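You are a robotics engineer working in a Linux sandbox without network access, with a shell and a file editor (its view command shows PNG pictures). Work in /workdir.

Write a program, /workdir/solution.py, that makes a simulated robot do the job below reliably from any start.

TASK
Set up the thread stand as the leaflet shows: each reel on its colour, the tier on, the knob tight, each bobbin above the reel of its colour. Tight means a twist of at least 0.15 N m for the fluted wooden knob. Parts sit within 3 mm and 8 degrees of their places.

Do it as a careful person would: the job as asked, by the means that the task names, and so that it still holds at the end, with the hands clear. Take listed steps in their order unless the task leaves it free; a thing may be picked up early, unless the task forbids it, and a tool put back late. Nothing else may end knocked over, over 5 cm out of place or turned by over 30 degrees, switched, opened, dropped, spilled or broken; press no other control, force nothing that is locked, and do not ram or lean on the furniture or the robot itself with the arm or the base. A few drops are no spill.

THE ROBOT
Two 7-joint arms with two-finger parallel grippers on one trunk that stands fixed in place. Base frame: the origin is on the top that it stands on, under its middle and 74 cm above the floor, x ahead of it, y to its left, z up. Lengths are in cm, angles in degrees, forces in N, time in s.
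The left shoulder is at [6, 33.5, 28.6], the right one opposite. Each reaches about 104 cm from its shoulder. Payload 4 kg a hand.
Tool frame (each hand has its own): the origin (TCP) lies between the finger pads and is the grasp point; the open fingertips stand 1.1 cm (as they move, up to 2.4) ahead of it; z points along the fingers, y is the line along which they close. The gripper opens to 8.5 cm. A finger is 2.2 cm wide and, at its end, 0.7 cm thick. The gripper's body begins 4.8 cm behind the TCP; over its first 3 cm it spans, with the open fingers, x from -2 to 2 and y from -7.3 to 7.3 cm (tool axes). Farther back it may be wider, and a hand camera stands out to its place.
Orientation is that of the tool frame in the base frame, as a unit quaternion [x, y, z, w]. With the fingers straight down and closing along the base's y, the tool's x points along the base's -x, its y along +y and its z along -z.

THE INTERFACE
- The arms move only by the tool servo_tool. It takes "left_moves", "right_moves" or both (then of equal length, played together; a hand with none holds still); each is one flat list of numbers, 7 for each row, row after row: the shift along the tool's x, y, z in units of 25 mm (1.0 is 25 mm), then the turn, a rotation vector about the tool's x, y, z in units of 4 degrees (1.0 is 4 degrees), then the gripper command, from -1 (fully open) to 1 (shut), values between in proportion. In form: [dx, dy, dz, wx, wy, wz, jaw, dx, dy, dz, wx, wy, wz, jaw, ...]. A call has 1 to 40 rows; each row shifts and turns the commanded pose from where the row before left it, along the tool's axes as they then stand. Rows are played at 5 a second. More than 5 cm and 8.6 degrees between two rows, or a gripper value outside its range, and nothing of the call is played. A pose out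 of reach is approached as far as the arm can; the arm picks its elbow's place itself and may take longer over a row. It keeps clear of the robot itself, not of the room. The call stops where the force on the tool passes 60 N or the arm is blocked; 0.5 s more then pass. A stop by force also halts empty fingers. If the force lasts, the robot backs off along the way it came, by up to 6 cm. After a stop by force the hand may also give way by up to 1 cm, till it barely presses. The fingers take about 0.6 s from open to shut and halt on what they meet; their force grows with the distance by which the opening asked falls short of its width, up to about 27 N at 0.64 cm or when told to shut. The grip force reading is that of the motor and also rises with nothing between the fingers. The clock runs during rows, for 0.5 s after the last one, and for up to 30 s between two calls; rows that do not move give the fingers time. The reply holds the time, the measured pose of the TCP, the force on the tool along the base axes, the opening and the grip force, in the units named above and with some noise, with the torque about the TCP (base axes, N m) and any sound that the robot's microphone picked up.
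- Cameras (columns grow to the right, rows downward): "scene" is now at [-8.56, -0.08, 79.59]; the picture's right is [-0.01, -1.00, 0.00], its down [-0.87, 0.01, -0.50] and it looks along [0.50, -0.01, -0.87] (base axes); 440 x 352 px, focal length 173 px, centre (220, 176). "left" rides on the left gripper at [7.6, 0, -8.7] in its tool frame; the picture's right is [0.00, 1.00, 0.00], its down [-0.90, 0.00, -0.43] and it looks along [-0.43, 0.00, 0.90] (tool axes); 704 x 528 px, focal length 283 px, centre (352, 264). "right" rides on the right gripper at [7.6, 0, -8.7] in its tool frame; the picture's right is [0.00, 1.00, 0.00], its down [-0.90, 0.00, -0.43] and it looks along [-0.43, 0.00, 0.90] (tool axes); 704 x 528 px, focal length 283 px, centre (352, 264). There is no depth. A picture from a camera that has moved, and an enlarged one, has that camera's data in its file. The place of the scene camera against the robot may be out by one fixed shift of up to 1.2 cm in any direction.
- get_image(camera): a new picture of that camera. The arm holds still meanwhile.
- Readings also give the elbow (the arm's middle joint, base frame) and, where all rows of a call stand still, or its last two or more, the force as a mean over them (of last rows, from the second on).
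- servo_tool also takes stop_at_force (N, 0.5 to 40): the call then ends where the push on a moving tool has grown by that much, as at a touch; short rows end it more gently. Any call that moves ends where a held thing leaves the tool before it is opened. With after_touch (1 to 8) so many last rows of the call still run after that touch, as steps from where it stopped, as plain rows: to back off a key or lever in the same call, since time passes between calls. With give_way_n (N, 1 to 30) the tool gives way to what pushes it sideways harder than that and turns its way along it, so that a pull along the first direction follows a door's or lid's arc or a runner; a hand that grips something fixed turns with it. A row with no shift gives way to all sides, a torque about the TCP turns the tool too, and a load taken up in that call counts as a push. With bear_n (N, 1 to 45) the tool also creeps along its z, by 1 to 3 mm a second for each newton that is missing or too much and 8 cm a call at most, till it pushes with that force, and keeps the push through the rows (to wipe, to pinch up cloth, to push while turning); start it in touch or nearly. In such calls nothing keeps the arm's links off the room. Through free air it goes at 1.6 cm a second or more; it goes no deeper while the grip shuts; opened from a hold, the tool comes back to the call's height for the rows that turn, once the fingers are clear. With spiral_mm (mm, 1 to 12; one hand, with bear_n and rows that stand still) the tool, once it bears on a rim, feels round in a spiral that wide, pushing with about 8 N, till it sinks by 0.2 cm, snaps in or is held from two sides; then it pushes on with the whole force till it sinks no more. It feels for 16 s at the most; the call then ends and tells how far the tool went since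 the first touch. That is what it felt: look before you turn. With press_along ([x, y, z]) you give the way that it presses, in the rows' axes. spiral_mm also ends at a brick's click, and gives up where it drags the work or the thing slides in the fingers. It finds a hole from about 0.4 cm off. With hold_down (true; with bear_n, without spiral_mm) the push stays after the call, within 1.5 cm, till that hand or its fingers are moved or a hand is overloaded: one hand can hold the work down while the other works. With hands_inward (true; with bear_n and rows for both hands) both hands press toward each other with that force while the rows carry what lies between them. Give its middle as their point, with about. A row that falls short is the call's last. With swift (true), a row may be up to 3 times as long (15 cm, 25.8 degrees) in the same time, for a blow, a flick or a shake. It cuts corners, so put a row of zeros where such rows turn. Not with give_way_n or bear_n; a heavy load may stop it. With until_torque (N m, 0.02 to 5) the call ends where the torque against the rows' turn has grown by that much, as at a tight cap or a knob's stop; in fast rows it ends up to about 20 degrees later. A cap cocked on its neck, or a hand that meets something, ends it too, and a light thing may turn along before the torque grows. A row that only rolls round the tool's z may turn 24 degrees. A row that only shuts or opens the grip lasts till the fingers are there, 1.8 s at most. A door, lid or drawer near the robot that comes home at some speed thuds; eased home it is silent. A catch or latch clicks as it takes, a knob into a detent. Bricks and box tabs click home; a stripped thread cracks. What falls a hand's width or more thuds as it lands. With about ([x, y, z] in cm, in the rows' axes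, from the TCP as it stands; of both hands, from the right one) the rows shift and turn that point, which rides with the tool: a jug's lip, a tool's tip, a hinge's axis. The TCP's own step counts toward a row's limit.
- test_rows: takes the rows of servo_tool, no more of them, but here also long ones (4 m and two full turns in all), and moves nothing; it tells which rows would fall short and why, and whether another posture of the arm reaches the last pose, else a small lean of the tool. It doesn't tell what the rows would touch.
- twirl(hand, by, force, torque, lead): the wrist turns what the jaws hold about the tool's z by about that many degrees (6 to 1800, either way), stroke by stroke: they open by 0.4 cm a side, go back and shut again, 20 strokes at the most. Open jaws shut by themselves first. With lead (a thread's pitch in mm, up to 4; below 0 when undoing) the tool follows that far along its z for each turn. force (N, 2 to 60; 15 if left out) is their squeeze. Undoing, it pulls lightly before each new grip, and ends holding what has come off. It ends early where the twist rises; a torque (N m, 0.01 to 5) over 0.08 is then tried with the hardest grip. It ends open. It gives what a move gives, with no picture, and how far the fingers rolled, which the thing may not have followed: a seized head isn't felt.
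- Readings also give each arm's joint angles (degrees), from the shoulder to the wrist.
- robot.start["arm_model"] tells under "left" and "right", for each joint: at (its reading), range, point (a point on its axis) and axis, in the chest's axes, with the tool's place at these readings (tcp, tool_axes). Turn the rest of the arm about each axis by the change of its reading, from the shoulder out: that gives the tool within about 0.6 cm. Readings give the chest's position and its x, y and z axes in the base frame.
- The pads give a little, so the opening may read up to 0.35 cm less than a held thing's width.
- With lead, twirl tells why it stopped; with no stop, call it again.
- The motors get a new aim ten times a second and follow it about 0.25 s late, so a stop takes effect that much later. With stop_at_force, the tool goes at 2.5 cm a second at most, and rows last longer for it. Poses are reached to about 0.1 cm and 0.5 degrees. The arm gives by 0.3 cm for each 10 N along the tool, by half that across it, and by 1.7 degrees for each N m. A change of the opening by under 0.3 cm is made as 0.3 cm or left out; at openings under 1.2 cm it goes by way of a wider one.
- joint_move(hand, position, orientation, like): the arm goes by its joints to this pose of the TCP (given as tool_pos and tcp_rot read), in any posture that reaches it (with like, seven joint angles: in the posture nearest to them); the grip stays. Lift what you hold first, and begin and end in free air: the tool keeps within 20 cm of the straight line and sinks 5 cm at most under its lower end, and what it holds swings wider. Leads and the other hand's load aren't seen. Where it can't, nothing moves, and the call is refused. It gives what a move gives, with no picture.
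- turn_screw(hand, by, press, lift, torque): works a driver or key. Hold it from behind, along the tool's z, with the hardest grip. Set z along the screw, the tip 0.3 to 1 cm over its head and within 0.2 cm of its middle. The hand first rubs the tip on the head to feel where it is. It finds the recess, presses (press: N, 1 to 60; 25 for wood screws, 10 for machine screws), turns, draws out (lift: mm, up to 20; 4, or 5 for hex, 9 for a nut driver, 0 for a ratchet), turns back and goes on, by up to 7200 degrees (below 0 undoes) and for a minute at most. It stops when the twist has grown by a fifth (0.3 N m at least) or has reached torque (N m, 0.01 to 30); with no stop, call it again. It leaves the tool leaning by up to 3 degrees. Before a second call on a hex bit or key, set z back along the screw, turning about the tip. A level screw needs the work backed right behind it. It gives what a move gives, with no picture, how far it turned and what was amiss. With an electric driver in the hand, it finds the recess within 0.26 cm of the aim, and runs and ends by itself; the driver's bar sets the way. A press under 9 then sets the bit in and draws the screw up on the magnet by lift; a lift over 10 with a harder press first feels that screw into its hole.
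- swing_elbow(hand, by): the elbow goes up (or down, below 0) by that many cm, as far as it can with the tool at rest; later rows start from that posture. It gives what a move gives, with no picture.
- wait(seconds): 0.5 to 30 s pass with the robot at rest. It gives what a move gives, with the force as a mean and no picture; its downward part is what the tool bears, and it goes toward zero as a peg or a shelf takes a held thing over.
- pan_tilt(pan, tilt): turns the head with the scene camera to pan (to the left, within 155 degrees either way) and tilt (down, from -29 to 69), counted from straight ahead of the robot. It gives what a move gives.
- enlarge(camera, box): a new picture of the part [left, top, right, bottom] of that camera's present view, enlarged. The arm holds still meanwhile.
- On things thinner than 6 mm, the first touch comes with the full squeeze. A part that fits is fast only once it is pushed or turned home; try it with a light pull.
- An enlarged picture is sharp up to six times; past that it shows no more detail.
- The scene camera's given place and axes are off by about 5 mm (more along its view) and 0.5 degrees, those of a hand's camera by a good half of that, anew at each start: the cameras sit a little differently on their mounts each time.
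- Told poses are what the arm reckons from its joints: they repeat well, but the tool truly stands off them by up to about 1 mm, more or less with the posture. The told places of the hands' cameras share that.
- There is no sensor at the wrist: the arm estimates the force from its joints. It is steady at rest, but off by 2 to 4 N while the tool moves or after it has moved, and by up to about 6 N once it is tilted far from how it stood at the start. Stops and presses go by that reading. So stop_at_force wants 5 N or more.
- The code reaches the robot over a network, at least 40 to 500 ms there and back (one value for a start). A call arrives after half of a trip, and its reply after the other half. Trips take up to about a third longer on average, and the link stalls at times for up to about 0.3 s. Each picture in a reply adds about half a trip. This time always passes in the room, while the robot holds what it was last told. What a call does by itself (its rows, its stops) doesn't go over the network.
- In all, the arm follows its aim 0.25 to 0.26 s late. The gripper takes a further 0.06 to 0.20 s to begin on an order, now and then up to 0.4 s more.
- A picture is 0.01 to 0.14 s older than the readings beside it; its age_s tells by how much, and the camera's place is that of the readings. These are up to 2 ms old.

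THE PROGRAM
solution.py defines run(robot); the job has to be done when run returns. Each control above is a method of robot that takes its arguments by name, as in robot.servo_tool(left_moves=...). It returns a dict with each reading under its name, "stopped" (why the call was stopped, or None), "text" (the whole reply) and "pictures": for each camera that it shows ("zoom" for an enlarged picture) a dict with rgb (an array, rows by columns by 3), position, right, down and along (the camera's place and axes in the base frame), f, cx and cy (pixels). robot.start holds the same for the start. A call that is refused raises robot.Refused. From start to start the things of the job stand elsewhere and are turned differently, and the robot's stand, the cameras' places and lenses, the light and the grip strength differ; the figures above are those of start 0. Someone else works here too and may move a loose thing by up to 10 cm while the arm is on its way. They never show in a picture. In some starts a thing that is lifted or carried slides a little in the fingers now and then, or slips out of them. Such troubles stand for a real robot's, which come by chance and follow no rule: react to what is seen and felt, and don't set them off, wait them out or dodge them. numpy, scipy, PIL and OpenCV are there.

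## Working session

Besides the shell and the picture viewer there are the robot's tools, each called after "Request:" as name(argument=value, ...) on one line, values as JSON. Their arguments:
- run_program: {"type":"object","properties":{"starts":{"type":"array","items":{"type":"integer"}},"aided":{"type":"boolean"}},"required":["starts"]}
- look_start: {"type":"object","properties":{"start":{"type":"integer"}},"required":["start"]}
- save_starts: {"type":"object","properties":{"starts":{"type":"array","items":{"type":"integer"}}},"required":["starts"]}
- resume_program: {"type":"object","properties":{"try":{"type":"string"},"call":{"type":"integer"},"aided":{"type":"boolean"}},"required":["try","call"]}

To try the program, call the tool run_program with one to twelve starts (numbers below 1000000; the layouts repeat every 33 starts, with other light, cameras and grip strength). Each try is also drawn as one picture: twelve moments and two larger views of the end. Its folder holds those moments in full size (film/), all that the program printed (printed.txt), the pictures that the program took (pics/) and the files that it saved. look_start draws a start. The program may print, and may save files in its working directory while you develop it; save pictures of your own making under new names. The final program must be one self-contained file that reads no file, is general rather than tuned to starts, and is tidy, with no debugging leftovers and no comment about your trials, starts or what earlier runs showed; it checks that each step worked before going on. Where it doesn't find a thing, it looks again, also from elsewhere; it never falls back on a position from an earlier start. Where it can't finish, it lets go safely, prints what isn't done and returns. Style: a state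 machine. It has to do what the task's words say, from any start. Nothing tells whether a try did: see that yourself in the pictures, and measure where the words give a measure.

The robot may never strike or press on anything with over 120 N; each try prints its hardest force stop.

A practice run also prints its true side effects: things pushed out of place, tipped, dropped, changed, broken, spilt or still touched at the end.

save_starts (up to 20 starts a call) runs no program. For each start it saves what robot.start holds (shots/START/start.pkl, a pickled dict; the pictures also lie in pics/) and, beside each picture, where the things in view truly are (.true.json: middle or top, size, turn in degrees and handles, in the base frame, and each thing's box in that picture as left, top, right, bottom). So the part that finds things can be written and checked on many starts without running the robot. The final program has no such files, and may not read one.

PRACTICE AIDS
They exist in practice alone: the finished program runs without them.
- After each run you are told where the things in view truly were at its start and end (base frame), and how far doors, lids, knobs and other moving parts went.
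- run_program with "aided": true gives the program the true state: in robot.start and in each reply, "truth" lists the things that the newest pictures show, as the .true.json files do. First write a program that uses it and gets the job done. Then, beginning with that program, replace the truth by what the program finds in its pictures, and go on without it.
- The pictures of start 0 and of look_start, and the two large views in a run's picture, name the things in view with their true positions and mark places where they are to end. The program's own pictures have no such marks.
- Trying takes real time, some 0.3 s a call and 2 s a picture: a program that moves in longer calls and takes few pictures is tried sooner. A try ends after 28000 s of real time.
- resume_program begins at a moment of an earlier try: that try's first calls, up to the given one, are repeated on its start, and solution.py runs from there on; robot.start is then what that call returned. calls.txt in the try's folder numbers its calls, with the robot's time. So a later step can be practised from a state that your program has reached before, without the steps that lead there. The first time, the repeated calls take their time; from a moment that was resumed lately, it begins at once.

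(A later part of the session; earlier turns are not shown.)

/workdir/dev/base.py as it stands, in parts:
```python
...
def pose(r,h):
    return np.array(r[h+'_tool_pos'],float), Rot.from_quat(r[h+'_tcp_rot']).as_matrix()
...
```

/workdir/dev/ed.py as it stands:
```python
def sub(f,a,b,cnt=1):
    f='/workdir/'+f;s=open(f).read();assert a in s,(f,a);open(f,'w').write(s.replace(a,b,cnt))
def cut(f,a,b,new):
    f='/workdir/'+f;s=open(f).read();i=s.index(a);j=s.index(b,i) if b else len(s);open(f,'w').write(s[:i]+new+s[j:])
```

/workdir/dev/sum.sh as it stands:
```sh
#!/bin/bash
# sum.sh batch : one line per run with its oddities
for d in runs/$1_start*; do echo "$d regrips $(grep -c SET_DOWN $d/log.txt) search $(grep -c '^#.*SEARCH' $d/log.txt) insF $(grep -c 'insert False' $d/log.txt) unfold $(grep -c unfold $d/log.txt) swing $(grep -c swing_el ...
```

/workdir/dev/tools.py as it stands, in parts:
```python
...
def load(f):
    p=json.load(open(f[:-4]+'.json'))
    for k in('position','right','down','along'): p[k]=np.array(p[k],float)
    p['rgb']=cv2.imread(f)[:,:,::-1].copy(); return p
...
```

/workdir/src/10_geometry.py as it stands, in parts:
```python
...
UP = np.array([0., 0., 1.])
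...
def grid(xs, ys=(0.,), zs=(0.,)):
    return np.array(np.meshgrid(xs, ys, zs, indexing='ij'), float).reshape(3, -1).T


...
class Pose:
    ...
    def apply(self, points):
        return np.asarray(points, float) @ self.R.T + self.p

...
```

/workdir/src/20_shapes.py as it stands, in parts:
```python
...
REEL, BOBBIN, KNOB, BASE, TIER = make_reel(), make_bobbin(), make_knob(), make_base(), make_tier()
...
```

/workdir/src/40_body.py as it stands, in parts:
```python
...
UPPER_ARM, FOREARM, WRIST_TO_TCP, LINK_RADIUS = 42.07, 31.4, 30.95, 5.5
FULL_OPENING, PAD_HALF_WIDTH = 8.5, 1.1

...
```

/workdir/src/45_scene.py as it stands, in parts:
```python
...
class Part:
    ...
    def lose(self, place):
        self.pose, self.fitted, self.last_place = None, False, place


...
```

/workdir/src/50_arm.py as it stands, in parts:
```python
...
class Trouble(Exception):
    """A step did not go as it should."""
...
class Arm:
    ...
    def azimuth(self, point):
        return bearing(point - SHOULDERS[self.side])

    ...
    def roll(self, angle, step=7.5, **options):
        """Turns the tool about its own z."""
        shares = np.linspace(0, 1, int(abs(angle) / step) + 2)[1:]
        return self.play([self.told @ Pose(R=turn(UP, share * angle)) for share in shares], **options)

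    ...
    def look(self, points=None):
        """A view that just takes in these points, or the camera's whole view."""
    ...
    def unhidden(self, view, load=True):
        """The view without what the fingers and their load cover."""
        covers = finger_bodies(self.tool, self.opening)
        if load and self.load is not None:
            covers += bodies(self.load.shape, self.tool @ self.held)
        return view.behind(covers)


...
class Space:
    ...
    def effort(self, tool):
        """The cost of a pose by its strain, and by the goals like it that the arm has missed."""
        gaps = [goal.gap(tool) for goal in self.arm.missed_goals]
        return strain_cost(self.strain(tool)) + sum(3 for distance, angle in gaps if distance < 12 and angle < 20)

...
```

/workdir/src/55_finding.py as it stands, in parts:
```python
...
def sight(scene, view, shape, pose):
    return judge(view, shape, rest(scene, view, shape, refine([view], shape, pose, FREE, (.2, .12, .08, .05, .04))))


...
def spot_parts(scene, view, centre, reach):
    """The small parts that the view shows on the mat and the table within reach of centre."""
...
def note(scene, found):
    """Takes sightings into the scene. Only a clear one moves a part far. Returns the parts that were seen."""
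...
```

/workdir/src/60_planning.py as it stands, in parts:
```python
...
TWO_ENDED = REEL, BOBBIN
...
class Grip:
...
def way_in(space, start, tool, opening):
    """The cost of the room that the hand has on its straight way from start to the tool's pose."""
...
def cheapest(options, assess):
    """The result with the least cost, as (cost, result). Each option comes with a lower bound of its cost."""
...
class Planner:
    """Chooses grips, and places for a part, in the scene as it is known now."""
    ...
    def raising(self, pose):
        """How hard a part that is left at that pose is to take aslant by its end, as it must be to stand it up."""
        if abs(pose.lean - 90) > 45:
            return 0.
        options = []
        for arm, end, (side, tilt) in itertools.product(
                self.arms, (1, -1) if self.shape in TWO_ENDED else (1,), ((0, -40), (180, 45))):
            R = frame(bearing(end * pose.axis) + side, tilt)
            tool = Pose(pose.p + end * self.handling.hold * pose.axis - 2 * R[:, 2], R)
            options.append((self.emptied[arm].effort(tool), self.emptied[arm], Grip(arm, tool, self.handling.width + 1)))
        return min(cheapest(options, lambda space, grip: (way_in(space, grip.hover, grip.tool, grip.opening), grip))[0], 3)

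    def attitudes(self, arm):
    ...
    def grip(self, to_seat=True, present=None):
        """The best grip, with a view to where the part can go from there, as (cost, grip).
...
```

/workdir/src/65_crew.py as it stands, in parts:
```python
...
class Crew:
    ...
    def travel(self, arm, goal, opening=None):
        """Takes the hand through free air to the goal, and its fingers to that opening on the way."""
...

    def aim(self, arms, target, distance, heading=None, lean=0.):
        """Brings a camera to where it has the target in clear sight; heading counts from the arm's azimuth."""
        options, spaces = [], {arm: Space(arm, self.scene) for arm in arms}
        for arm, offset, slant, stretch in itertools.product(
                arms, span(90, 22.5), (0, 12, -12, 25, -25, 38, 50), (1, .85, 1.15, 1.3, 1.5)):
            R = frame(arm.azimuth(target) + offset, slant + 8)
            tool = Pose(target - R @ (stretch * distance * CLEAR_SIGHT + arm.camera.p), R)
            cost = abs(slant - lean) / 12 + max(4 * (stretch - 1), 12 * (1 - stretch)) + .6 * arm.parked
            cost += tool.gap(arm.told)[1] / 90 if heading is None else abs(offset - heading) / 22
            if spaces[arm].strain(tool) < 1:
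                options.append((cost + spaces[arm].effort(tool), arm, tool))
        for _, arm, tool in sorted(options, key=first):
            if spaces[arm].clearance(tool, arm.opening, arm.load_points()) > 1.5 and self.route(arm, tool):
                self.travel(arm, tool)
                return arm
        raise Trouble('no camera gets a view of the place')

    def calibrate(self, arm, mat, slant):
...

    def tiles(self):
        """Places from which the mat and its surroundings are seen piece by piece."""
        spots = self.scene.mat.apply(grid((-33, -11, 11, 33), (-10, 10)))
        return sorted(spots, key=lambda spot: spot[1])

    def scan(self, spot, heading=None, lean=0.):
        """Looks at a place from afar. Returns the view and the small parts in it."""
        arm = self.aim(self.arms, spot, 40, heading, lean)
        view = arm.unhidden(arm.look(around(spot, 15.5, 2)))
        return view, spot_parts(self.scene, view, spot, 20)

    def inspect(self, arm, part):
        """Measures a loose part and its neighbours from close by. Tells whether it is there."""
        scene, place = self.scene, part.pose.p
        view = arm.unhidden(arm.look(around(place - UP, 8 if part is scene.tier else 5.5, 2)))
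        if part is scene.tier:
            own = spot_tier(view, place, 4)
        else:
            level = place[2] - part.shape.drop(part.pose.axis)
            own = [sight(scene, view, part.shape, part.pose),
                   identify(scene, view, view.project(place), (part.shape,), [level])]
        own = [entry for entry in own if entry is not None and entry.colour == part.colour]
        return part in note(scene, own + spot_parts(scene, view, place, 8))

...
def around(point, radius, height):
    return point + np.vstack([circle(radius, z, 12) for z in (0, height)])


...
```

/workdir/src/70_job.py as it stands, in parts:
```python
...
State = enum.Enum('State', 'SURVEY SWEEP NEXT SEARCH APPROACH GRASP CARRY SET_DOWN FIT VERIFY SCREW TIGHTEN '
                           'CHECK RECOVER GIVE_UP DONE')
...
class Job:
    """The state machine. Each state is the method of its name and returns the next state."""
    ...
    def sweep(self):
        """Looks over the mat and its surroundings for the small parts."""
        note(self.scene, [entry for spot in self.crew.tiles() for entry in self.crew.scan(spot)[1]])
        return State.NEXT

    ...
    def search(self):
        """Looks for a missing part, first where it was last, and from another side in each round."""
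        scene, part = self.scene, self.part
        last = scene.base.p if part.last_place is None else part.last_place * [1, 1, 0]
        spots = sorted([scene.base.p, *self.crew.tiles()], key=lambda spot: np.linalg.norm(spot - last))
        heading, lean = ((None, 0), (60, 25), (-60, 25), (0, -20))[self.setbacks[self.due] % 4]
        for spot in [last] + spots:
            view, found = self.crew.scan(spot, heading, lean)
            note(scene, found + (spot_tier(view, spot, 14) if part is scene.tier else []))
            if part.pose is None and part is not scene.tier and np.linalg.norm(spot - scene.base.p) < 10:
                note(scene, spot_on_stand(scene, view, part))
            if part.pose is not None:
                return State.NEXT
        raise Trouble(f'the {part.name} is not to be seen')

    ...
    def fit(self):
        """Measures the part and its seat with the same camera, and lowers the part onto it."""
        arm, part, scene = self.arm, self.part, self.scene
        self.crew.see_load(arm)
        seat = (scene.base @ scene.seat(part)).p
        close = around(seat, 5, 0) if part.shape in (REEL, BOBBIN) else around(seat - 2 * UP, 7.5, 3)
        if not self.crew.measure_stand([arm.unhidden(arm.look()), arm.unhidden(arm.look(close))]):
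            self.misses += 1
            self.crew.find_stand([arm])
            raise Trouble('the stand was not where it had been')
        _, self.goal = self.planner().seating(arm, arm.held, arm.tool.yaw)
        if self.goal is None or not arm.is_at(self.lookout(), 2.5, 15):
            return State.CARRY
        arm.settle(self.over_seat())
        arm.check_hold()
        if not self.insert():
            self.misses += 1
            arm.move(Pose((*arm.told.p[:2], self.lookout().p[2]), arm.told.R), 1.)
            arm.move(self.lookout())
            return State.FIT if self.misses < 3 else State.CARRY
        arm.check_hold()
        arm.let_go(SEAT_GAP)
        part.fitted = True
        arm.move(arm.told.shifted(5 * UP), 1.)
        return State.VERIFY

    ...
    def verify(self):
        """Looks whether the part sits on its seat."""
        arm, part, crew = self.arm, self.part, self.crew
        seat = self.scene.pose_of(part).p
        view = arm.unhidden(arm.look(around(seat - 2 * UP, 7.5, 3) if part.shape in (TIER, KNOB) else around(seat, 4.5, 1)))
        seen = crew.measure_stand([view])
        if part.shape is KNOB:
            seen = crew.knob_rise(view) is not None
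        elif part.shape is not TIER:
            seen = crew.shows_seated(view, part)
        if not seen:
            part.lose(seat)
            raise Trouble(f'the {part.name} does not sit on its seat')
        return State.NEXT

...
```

```bash
cd /workdir; dev/sum.sh 023; grep -B6 -A12 "met something" runs/023_start62/log.txt | cut -c1-220
```

```text
runs/023_start36 regrips 2 search 3 insF 0 unfold 2 swing 0 reach 0 lean 0 thud 0 rise 0.002 cpu 23.5 minstand 0.58 minheld 0.69
runs/023_start37 regrips 0 search 0 insF 0 unfold 2 swing 0 reach 0 lean 0 thud 0 rise 0.112 cpu 19.3 minstand 0.53 minheld 0.74
runs/023_start40 regrips 1 search 0 insF 0 unfold 2 swing 0 reach 0 lean 0 thud 0 rise 0.034 cpu 22.8 minstand 0.49 minheld 0.70
runs/023_start41 regrips 6 search 1 insF 0 unfold 2 swing 0 reach 0 lean 0 thud 0 rise 0.085 cpu 22.5 minstand 0.62 minheld 0.74
runs/023_start43 regrips 5 search 0 insF 0 unfold 2 swing 0 reach 0 lean 0 thud 0 rise -0.03 cpu 24.5 minstand 0.52 minheld 0.67
runs/023_start62 regrips 1 search 1 insF 0 unfold 2 swing 0 reach 0 lean 0 thud 0 rise 0.148 cpu 23.3 minstand 0.57 minheld 0.70
runs/023_start63 regrips 3 search 0 insF 0 unfold 2 swing 0 reach 0 lean 0 thud 0 rise 0.031 cpu 22.7 minstand 0.61 minheld 0.65
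runs/023_start64 regrips 1 search 0 insF 0 unfold 2 swing 0 reach 0 lean 0 thud 0 rise 0.088 cpu 21.6 minstand 0.58 minheld 0.66
runs/023_start65 regrips 1 search 0 insF 0 unfold 2 swing 0 reach 0 lean 0 thud 0 rise 0.095 cpu 21.7 minstand 0.57 minheld 0.75
#226 APPROACH tier
   grip 0.57 right [-7. -0.  0.] [ 0.   -0.    3.43] open 4.40 part [46.91 20.45  1.1 ] lean 0 az 0
   tier 0.85 [46.87 20.47  1.06] 84.6
   grip 0.58 right [-7. -0.  0.] [0.02 0.   3.43] open 4.40 part [46.87 20.47  1.06] lean 1 az 168
#228 GRASP tier
   #230 servo_tool: stopped in row 7 (right hand): the force on the tool changed by as much as was asked; the commanded pose now lies on the row's line, as far along as the tool got stopped in row 7 (right hand): the for
   !! Trouble: the fingers met something on their way to the tier
#230 RECOVER tier
#231 APPROACH tier
   grip 0.70 right [-37.  -0.   0.] [ 0.02 -0.01  3.42] open 4.41 part [46.87 20.47  1.06] lean 1 az 168
   tier 0.85 [46.85 20.46  1.08] 84.6
   grip 0.58 right [-37.  -0.   0.] [0.02 0.   3.43] open 4.40 part [46.85 20.46  1.08] lean 1 az 137
#233 GRASP tier
   width 3.12
#237 CARRY tier
   tier 0.76 [46.85 20.5   3.58] 84.6
   held 0.77 [ 0.01 -0.08  3.43] [-0.01  0.01 -1.  ] w 3.12
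#239 FIT tier
   tier 0.74 [41.41  4.26 13.72] 99.4
```

```bash
cd /workdir && for s in 023_start36 023_start41 023_start43 022_start22; do echo == $s; grep -B5 -A8 "did not close" runs/$s/log.txt | cut -c1-150; done
```

```text
== 023_start36
   seated 0.89 green [0.03 0.11 0.  ]
#319 APPROACH yellow bobbin
   grip 0.55 left [44. -0.  0.] [ 0.   -0.    2.35] open 3.25 part [ 49.72 -11.88   1.68] lean 0 az -90
   grip 0.45 left [44. -0.  0.] [ 0.   -0.    2.35] open 3.25 part [ 49.75 -11.75   1.68] lean 0 az -90
#321 GRASP yellow bobbin
   !! Trouble: the fingers did not close on the yellow bobbin
#325 RECOVER yellow bobbin
#326 APPROACH yellow bobbin
   grip 0.52 left [14. -0.  0.] [ 0.   -0.    2.35] open 3.25 part [ 49.75 -11.75   1.68] lean 0 az -90
#328 SEARCH yellow bobbin
#330 APPROACH yellow bobbin
   grip 0.50 left [24. -0.  0.] [ 0.   -0.    2.35] open 3.25 part [ 45.78 -16.22   1.68] lean 0 az -90
   grip 0.40 left [24. -0.  0.] [ 0.   -0.    2.35] open 3.25 part [ 45.68 -16.16   1.68] lean 0 az -90
#332 GRASP yellow bobbin
== 023_start41
   held 0.87 [-0.69 -0.1   2.91] [-0.78 -0.    0.62] w 2.73
#242 APPROACH purple reel
   grip 0.51 right [-44.  -0.   0.] [-0.   -0.    2.67] open 3.88 part [ 59.89 -17.9    3.3 ] lean 0 az 0
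   grip 0.12 right [-44.  -0.   0.] [-0.   -0.    2.67] open 3.88 part [ 59.53 -17.75   3.3 ] lean 0 az -90
#248 GRASP purple reel
   !! Trouble: the fingers did not close on the purple reel
#253 RECOVER purple reel
#254 APPROACH purple reel
   grip 0.18 right [-74.  -0.   0.] [-0.   -0.    2.67] open 3.88 part [ 59.53 -17.75   3.3 ] lean 0 az -90
#256 SEARCH purple reel
#263 APPROACH purple reel
   grip 0.25 right [83. -0.  0.] [ 0.   -0.    2.67] open 3.88 part [ 59.35 -10.97   3.3 ] lean 0 az -90
   grip 0.16 right [83. -0.  0.] [ 0.   -0.    2.67] open 3.88 part [ 59.34 -11.02   3.3 ] lean 0 az -90
#265 GRASP purple reel
== 023_start43
   seated 0.92 green [0.05 0.02 0.  ]
#99 APPROACH yellow reel
   grip 0.24 right [-52.  -0.   0.] [-0.   -0.    2.67] open 3.88 part [ 40.79 -28.59   3.3 ] lean 0 az -90
   grip 0.25 right [-52.  -0.   0.] [-0.   -0.    2.67] open 3.88 part [ 40.76 -28.65   3.3 ] lean 0 az -90
#101 GRASP yellow reel
   !! Trouble: the fingers did not close on the yellow reel
#105 RECOVER yellow reel
#106 APPROACH yellow reel
   grip 0.32 right [-82.  -0.   0.] [-0.   -0.    2.67] open 3.88 part [ 40.76 -28.65   3.3 ] lean 0 az -90
   grip 0.55 right [-75.  -0.   0.] [-0.   -0.    2.67] open 3.88 part [ 41.98 -33.61   3.3 ] lean 0 az -90
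#108 APPROACH yellow reel
   grip 0.34 right [-75.  -0.   0.] [-0.   -0.    2.67] open 3.88 part [ 41.98 -33.61   3.3 ] lean 0 az -90
   grip 0.30 right [-75.  -0.   0.] [-0.   -0.    2.67] open 3.88 part [ 41.99 -33.61   3.3 ] lean 0 az -90
#110 GRASP yellow reel
== 022_start22
   rise 0.11801198570995514
#342 APPROACH green bobbin
   grip 0.60 left [-124.   -8.    0.] [ 0.   -0.    2.35] open 3.25 part [65.92  6.17  1.82] lean 8 az -124
   grip 0.85 left [-115.   -0.    0.] [-0.    0.    2.35] open 3.25 part [65.92  6.11  1.68] lean 0 az -90
#346 GRASP green bobbin
   !! Trouble: the fingers did not close on the green bobbin
#350 RECOVER green bobbin
#351 APPROACH green bobbin
   grip 0.49 left [-85.  -0.   0.] [-0.   -0.    2.35] open 3.25 part [65.92  6.11  1.68] lean 0 az -90
#353 SEARCH green bobbin
#359 APPROACH green bobbin
   grip 0.50 left [39. -0.  0.] [ 0.   -0.    2.35] open 3.25 part [60.26 12.19  1.68] lean 0 az -90
   grip 0.37 left [39. -0.  0.] [ 0.   -0.    2.35] open 3.25 part [60.24 12.24  1.68] lean 0 az -90
#361 GRASP green bobbin
```

```bash
cd /workdir && grep "#230 servo" runs/023_start62/log.txt | cut -c300-; python - <<'E'
import glob,collections
for d in sorted(glob.glob('/workdir/runs/02[23]_start*')):
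    L=open(d+'/log.txt').read().split('\n');st='';low=[];i=0
    while i<len(L):
        l=L[i]
        if l.startswith('#'): st=l
        if l.startswith('   stand') and L[i+1].startswith('   stand'):
            s=max(float(l.split()[1]),float(L[i+1].split()[1]));i+=1
            if s<.58: low.append('%s %.2f'%(st,s))
        i+=1
    print(d[14:],low)
E
```

```text
the row's line, as fa | F [-1.1, -0.5, 1.4]
022_start21 ['#342 VERIFY green bobbin 0.54', '#473 VERIFY blue bobbin 0.56']
022_start22 []
022_start23 []
022_start24 ['#429 VERIFY blue bobbin 0.52']
022_start25 ['#303 VERIFY green bobbin 0.56']
022_start26 ['#435 VERIFY green bobbin 0.57', '#562 VERIFY purple bobbin 0.57']
022_start27 []
022_start28 []
023_start36 []
023_start37 ['#395 VERIFY blue bobbin 0.53']
023_start40 ['#288 VERIFY green bobbin 0.49']
023_start41 []
023_start43 ['#333 VERIFY green bobbin 0.52', '#499 VERIFY blue bobbin 0.54']
023_start62 ['#453 VERIFY blue bobbin 0.57']
023_start63 []
023_start64 []
023_start65 ['#423 VERIFY blue bobbin 0.57']
```

```bash
cd /workdir && cat dev/build.py; python dev/build.py; awk 'length>120{print FILENAME": "FNR": "length}' src/*.py; python -m pyflakes solution.py 2>&1 | head; python - <<'E'
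import ast,re,collections
s=open('/workdir/solution.py').read();t=ast.parse(s)
names=collections.Counter(re.findall(r'[A-Za-z_]\w*',s))
for n in ast.walk(t):
    if isinstance(n,(ast.FunctionDef,ast.ClassDef)) and names[n.name]<2: print('unused def',n.name)
    if isinstance(n,ast.Name) and isinstance(n.ctx,ast.Store) and names[n.id]<2: print('unused var',n.id)
    if isinstance(n,ast.Attribute) and isinstance(n.ctx,ast.Store) and names[n.attr]<2: print('unused attr',n.attr)
for f in ast.walk(t):
    if isinstance(f,ast.FunctionDef):
        used={n.id for n in ast.walk(f) if isinstance(n,ast.Name) and isinstance(n.ctx,ast.Load)}
        for a in f.args.args:
            if a.arg not in used and a.arg!='self': print('unused arg',f.name,a.arg)
        for n in ast.walk(f):
            if isinstance(n,ast.Name) and isinstance(n.ctx,ast.Store) and n.id not in used and n.id!='_': print('unused local',f.name,n.id)
print([l for l in s.split('\n') if '#' in l])
E
```

```text
import glob,sys
extra=sys.argv[1:]
s='\n\n'.join(open(f).read() for f in sorted(glob.glob('/workdir/src/*.py'))+extra)
open('/workdir/solution.py','w').write(s)
compile(s,'solution.py','exec');print(len(s.splitlines()),'lines')
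2101 lines
src/60_planning.py: 183: 121
src/60_planning.py: 184: 123
src/70_job.py: 215: 124
python3.13: No module named pyflakes
unused def run
unused def __matmul__
unused def approach
unused def grasp
unused def carry
unused def set_down
unused def verify
unused def screw
unused def check
unused def recover
unused def give_up
unused var PAD_HALF_WIDTH
['# ------------------------------------------------------------------ geometry', '# -------------------------------------------------------------------- shapes', '# -------------------------------------------------------------------- vision', "# ---------------------------------------------------------- the robot's body", '# ----------------------------------------------------------------- the scene', '# ------------------------------------------------------------------ the arms', '# ------------------------------------------------------------ finding things', '# ------------------------------------------------------------------ planning', '    width: float      # between the pads', '    hold: float       # where on its axis the pads go', '    bites: tuple      # how far the fingertips go past that point', '    fall: float       # how far it may fall when it is let go', '    entry: float      # how far it slides down from the tip of its peg to its seat', '# ------------------------------------------------- moving about and looking', '# ------------------------------------------------------------------- the job']
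```

```bash
cd /workdir && grep -l "no camera gets" runs/0[12]*/printed.txt | wc -l; python - <<'E'
import cv2,numpy as np
ims=[cv2.resize(cv2.imread(f'shots/{s}/pics/000_scene.png'),(330,264),interpolation=cv2.INTER_AREA) for s in range(0,30)]
cv2.imwrite('v/a.png',np.vstack([np.hstack(ims[i:i+6]) for i in range(0,30,6)]))
E
```

```text
0
```

View /workdir/v/a.png

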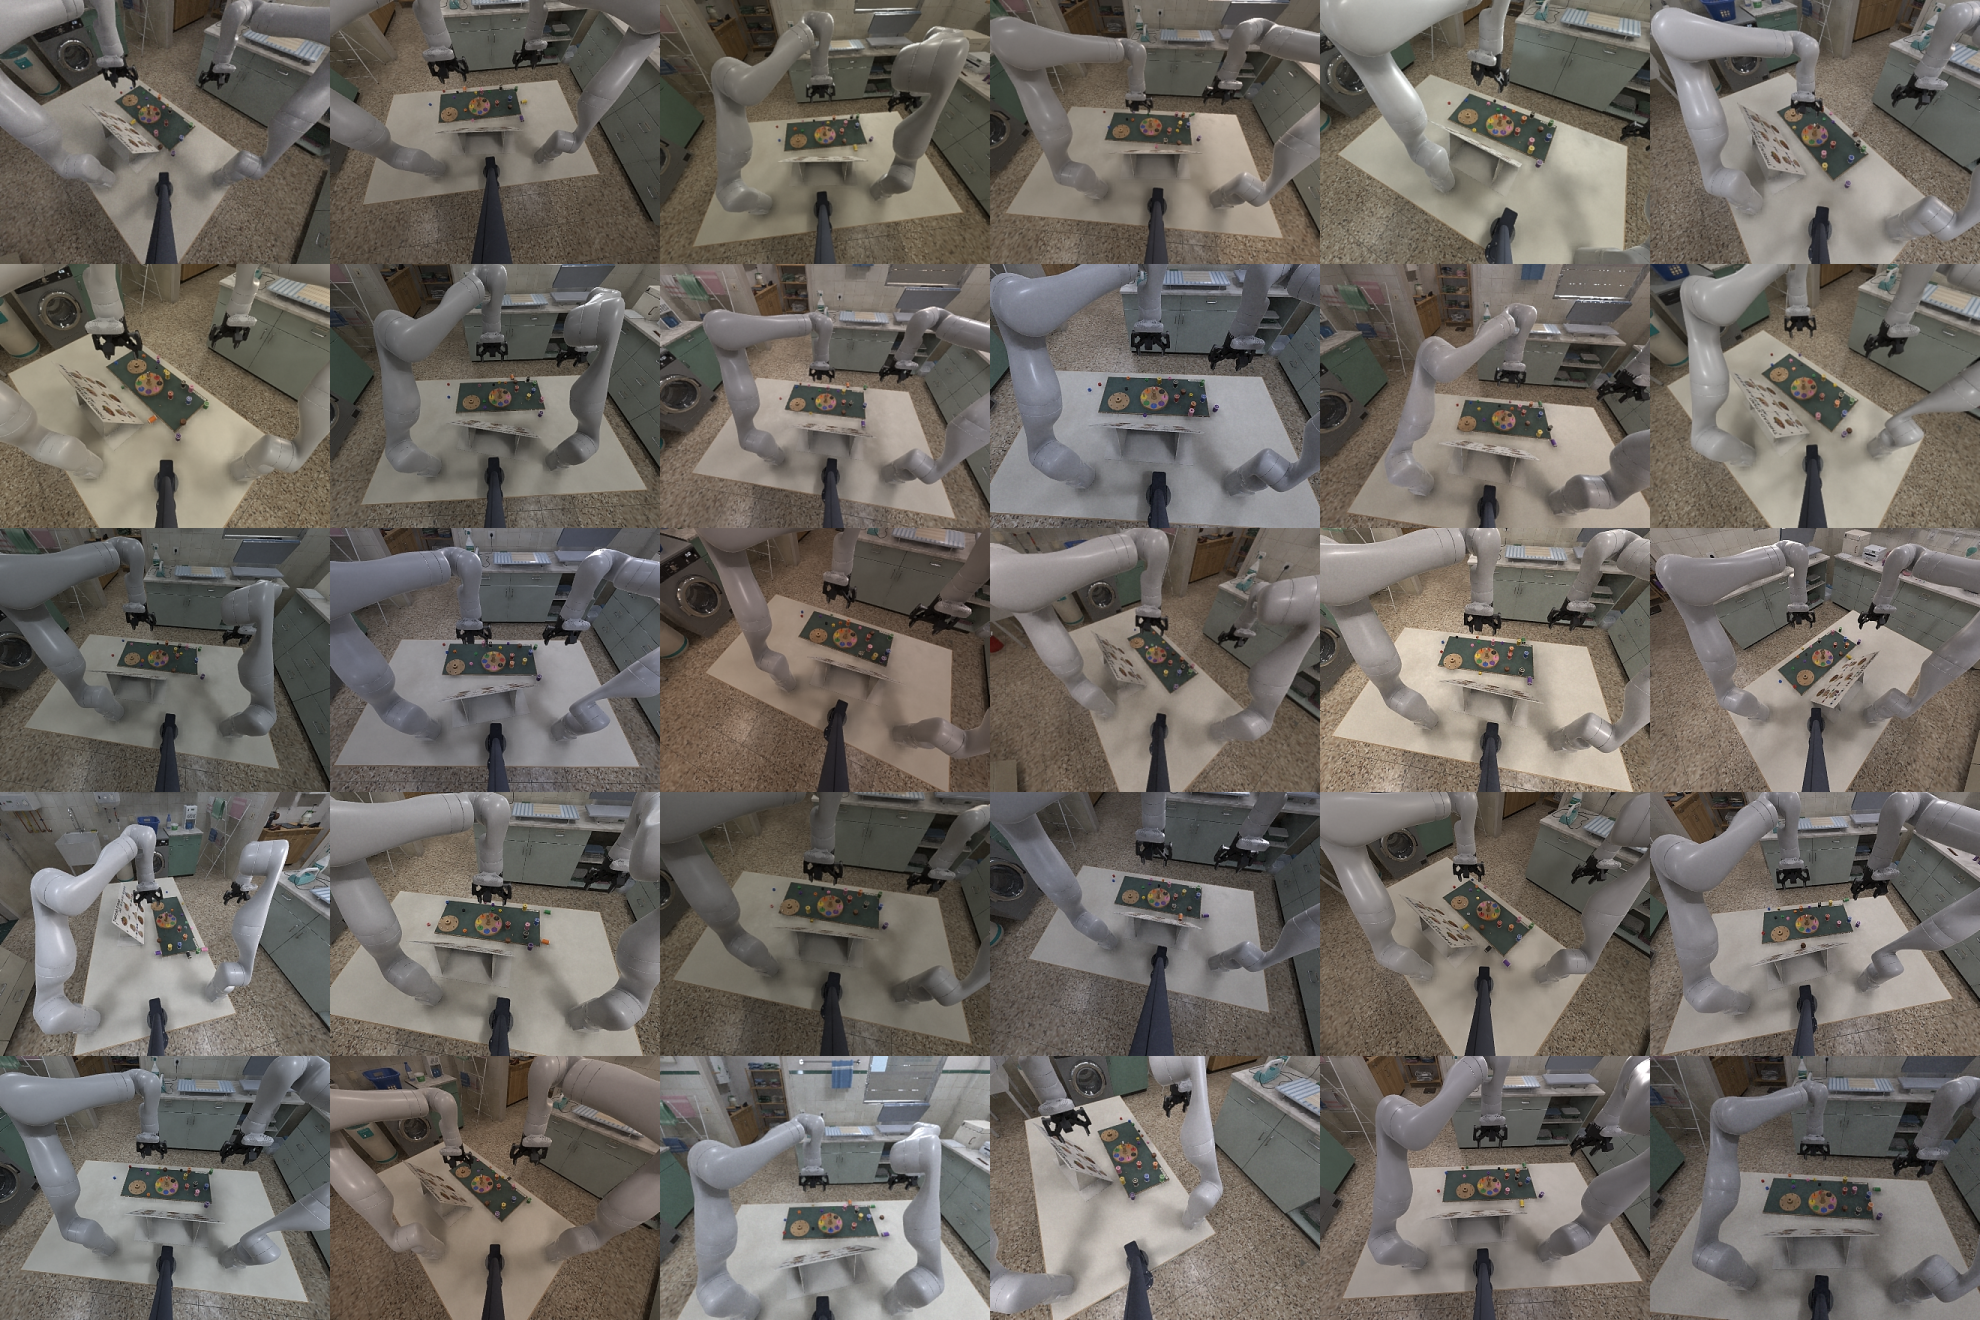

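```bash
cd /workdir && python - <<'E'
exec(open('dev/ed.py').read())
sub('src/40_body.py','FULL_OPENING, PAD_HALF_WIDTH = 8.5, 1.1','FULL_OPENING = 8.5')
sub('src/60_planning.py','''            options.append((self.emptied[arm].effort(tool), self.emptied[arm], Grip(arm, tool, self.handling.width + 1)))
        return min(cheapest(options, lambda space, grip: (way_in(space, grip.hover, grip.tool, grip.opening), grip))[0], 3)
''','''            space = self.emptied[arm]
            options.append((space.effort(tool), space, Grip(arm, tool, self.handling.width + 1)))
        cost, _ = cheapest(options, lambda space, grip: (way_in(space, grip.hover, grip.tool, grip.opening), grip))
        return min(cost, 3)
''')
sub('src/70_job.py','''        view = arm.unhidden(arm.look(around(seat - 2 * UP, 7.5, 3) if part.shape in (TIER, KNOB) else around(seat, 4.5, 1)))
''','''        close = around(seat, 4.5, 1) if part.shape in TWO_ENDED else around(seat - 2 * UP, 7.5, 3)
        view = arm.unhidden(arm.look(close))
''')
sub('src/70_job.py','if part.shape in (REEL, BOBBIN) else','if part.shape in TWO_ENDED else')
sub('src/65_crew.py','''    def aim(self, arms, target, distance, heading=None, lean=0.):
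        """Brings a camera to where it has the target in clear sight; heading counts from the arm's azimuth."""
''','''    def viewpoint(self, arms, target, distance, heading, lean):
        """An arm and its tool's pose for a clear sight of the target, or None; heading counts from its azimuth."""
''')
sub('src/65_crew.py','''                self.travel(arm, tool)
                return arm
        raise Trouble('no camera gets a view of the place')
''','''                return arm, tool
        return None

    def aim(self, arms, target, distance, heading=None, lean=0.):
        """Brings a camera to where it has the target in clear sight. Returns its arm."""
        viewpoint = self.viewpoint(arms, target, distance, heading, lean)
        if viewpoint is None:
            raise Trouble('no camera gets a view of the place')
        self.travel(*viewpoint)
        return self.working
''')
cut('src/65_crew.py','    def tiles(self):','    def inspect(','''    def tiles(self):
        """Places from which the mat and its surroundings are seen piece by piece."""
        spots = self.scene.mat.apply(grid((-33, -11, 11, 33), (-10, 10)))
        return sorted(spots, key=lambda spot: spot[1])

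    def outskirts(self):
        """Places farther out on the table, to which a part may roll."""
        return self.scene.mat.apply(np.vstack([grid((-57, 57), (-10, 12, 34)), grid((-33, 33), (-32, 34))]))

    def scan(self, spots, heading=None, lean=0.):
        """Looks from afar at each place that a camera can get at. Yields the place, the view and its small parts."""
        for spot in spots:
            viewpoint = self.viewpoint(self.arms, spot, 40, heading, lean)
            if viewpoint is not None:
                self.travel(*viewpoint)
                view = self.working.unhidden(self.working.look(around(spot, 15.5, 2)))
                yield spot, view, spot_parts(self.scene, view, spot, 20)

''')
sub('src/70_job.py','''        note(self.scene, [entry for spot in self.crew.tiles() for entry in self.crew.scan(spot)[1]])
''','''        note(self.scene, [entry for _, _, found in self.crew.scan(self.crew.tiles()) for entry in found])
''')
sub('src/70_job.py','''        spots = sorted([scene.base.p, *self.crew.tiles()], key=lambda spot: np.linalg.norm(spot - last))
        heading, lean = ((None, 0), (60, 25), (-60, 25), (0, -20))[self.setbacks[self.due] % 4]
        for spot in [last] + spots:
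            view, found = self.crew.scan(spot, heading, lean)
''','''        near, far = (sorted(spots, key=lambda spot: np.linalg.norm(spot - last))
                     for spots in ([scene.base.p, *self.crew.tiles()], self.crew.outskirts()))
        heading, lean = ((None, 0), (60, 25), (-60, 25), (0, -20))[self.setbacks[self.due] % 4]
        for spot, view, found in self.crew.scan([last] + near + far, heading, lean):
''')
E
awk 'length>120{print FILENAME": "FNR": "length}' src/*.py; grep -n "\.scan(" src/*.py dev/*.py; cat dev/resume.py
```

```text
src/70_job.py:44:        note(self.scene, [entry for _, _, found in self.crew.scan(self.crew.tiles()) for entry in found])
src/70_job.py:66:        for spot, view, found in self.crew.scan([last] + near + far, heading, lean):
"""resume.py <run dir> <call>: builds solution.py so that it goes on from the last saved NEXT at or before that call"""
import sys,pickle,subprocess
S=[s for s in pickle.load(open(sys.argv[1]+'/saves.pkl','rb')) if s['call']<=int(sys.argv[2])][-1]
open('/tmp/res.py','w').write('RESUME = _pk.loads(%r)\n'%pickle.dumps(S))
subprocess.run(['python','/workdir/dev/build.py','/workdir/dev/log.py','/tmp/res.py']+sys.argv[3:]);print('call',S['call'])
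```

```bash
cd /workdir && cat > /tmp/inject.py <<'E'
_onote = note
_J = []
def note(scene, found):
    if _J and _J[0].setbacks[scene.reels[0]] < 1 and not scene.reels[0].fitted:
        found = [e for e in found if not (e.shape is REEL and e.colour == 'green')]
    return _onote(scene, found)
_owork = Job.work
def _work(self):
    _J.append(self); self.scene.reels[0].lose(self.scene.reels[0].pose.p); _owork(self)
Job.work = _work
_ogrip = Planner.grip
_B = []
def _grip(self, *a, **k):
    if self.part.name == 'yellow reel' and not _B:
        _B.append(1); return np.inf, None
    return _ogrip(self, *a, **k)
Planner.grip = _grip
_ofit = Job.fit
def _fit(self):
    if self.part.name == 'orange reel':
        self.visits[self.due] = 999; return State.FIT
    return _ofit(self)
Job.fit = _fit
E
python - <<'E'
import pickle
print([s['call'] for s in pickle.load(open('/workdir/runs/023_start37/saves.pkl','rb'))][:3])
E
python dev/resume.py runs/023_start37 75 /tmp/inject.py; grep -n "APPROACH" runs/023_start37/log.txt | head -2
```

```text
[55, 73, 91]
2254 lines
call 73
10:#55 APPROACH green reel
26:#73 APPROACH yellow reel
```

```bash
cd /workdir && python dev/resume.py runs/023_start37 55 /tmp/inject.py
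```

```text
2254 lines
call 55
```

Request:
resume_program(try="023_start37", call=55)

```text
start 37: the program ran to its end; ended at 386 s after 124 calls; force stops 0; side effects: none; picture: runs/024_start37/film.png
truly, at the start (base frame, cm): thread stand base middle [49.2, 24.0, 6.8], turned 90.0 degrees; bobbin tier middle [46.4, 44.5, 2.4], turned 90.0 degrees; red cotton reel middle [48.6, 12.7, 3.3], turned 73.0 degrees; red wound bobbin middle [51.1, 62.2, 0.6], turned -99.0 degrees; orange cotton reel middle [58.5, 12.5, 3.3], turned -163.0 degrees; orange wound bobbin middle [63.7, 20.7, 1.7], turned -179.0 degrees; yellow cotton reel middle [40.9, 2.0, 3.3], turned -84.0 degrees; yellow wound bobbin middle [38.9, 35.6, 1.7], turned 89.0 degrees; green cotton reel middle [63.7, -2.7, 3.3], turned -107.0 degrees; green wound bobbin middle [60.2, 30.2, 1.7], turned 74.0 degrees; blue cotton reel middle [52.8, -4.1, 3.3], turned 108.0 degrees; blue wound bobbin middle [58.0, 52.9, 1.7], turned 58.0 degrees; purple cotton reel middle [35.7, -4.3, 2.2], turned 95.0 degrees; purple wound bobbin middle [64.2, 27.2, 1.7], turned 103.0 degrees; pink cotton reel middle [45.9, 3.5, 3.3], turned -95.0 degrees; pink wound bobbin middle [62.1, 38.1, 1.7], turned 136.0 degrees
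truly, at the end (base frame, cm): thread stand base middle [49.2, 24.0, 6.8], turned 90.0 degrees; bobbin tier middle [46.4, 44.5, 2.4], turned 90.0 degrees; red cotton reel middle [48.6, 12.7, 3.3], turned 73.0 degrees; orange cotton reel middle [57.5, 11.0, 3.3], turned -180.0 degrees; orange wound bobbin middle [63.7, 20.7, 1.7], turned -179.0 degrees; yellow cotton reel middle [49.3, 30.0, 4.9], turned -71.0 degrees; yellow wound bobbin middle [38.9, 35.6, 1.7], turned 89.0 degrees; green cotton reel middle [44.9, 28.3, 4.9], turned -113.0 degrees; green wound bobbin middle [60.2, 30.2, 1.7], turned 74.0 degrees; blue cotton reel middle [52.8, -4.1, 3.3], turned 108.0 degrees; purple cotton reel middle [35.7, -4.3, 2.2], turned 95.0 degrees; purple wound bobbin middle [64.2, 27.2, 1.7], turned 103.0 degrees; pink cotton reel middle [51.0, 5.0, 3.3], turned -90.0 degrees; black cotton reel middle [64.9, 9.2, 3.3], turned 3.0 degrees; fluted wooden knob middle [57.0, 1.5, 2.6], turned 147.0 degrees
SEARCH: the green reel is not to be seen
Not done: fit the orange reel, fit the red reel, fit the black reel, fit the pink reel, fit the purple reel, fit the blue reel, fit the tier, fit the knob, fit the green bobbin, fit the yellow bobbin, fit the orange bobbin, fit the red bobbin, fit the black bobbin, fit the pink bobbin, fit the purple bobbin, fit the blue bobbin, tighten the knob
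fitted 2 tight False calls 179 setbacks 1
```

```bash
cd /workdir && cut -c1-170 runs/024_start37/log.txt | grep -v "held\|stand\|width" | head -50
```

```text
#58 SEARCH green reel
   !! Trouble: the green reel is not to be seen
   cpu 36.1
#115 RECOVER green reel
#115 SEARCH green reel
#119 APPROACH green reel
   grip 0.56 left [28. 12.  0.] [-0.21 -0.    2.65] open 3.88 part [63.78 -2.65  3.3 ] lean 0 az -90
   grip 0.48 left [28. 12.  0.] [-0.21 -0.    2.65] open 3.88 part [63.73 -2.73  3.3 ] lean 0 az -90
#121 GRASP green reel
#125 CARRY green reel
#128 FIT green reel
   insert True off [-0.06  0.06 -0.02] [22.3 12.2  0.3]
#135 VERIFY green reel
   seated 0.92 green [-0.04  0.01  0.  ]
#136 APPROACH yellow reel
   grip 0.10 left [18. -0.  0.] [ 0.   -0.    2.67] open 3.88 part [40.94  1.99  3.3 ] lean 0 az -90
#136 APPROACH pink reel
   grip 3.03 left [23. -0.  0.] [ 0.   -0.    2.67] open 3.88 part [45.97  3.48  3.3 ] lean 0 az -90
   grip 3.01 left [23. -0.  0.] [ 0.   -0.    2.67] open 3.88 part [45.93  3.49  3.3 ] lean 0 az -90
#138 GRASP pink reel
#142 CARRY pink reel
   staging 0.62 (array([51.07,  5.04,  5.98]), array([28., -0.,  0.]))
#144 SET_DOWN pink reel
#149 APPROACH yellow reel
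   grip 0.06 left [33. -0.  0.] [ 0.   -0.    2.67] open 3.88 part [40.93  1.98  3.3 ] lean 0 az -90
   grip 0.04 left [33. -0.  0.] [ 0.   -0.    2.67] open 3.88 part [40.96  1.97  3.3 ] lean 0 az -90
#151 GRASP yellow reel
#155 CARRY yellow reel
#158 FIT yellow reel
   insert True off [ 0.05 -0.01  0.02] [45.1  0.1 -0.3]
#165 VERIFY yellow reel
   seated 0.91 yellow [ 0.06 -0.    0.  ]
#166 APPROACH orange reel
   grip 0.07 left [38. -0.  0.] [ 0.   -0.    2.67] open 3.88 part [58.54 12.52  3.3 ] lean 0 az -90
   grip 0.05 left [38. -0.  0.] [ 0.   -0.    2.67] open 3.88 part [58.54 12.45  3.3 ] lean 0 az -90
#168 GRASP orange reel
#172 CARRY orange reel
#174 GIVE_UP orange reel
   staging 0.11 (array([57.43, 11.01,  5.99]), array([21., -0.,  0.]))
   #176 servo_tool: stopped in row 9 (left hand): the force on the tool changed by as much as was asked; the commanded pose now lies on the row's line, as far along as th
```

```bash
cd /workdir && python dev/build.py dev/log.py
```

```text
2226 lines
```

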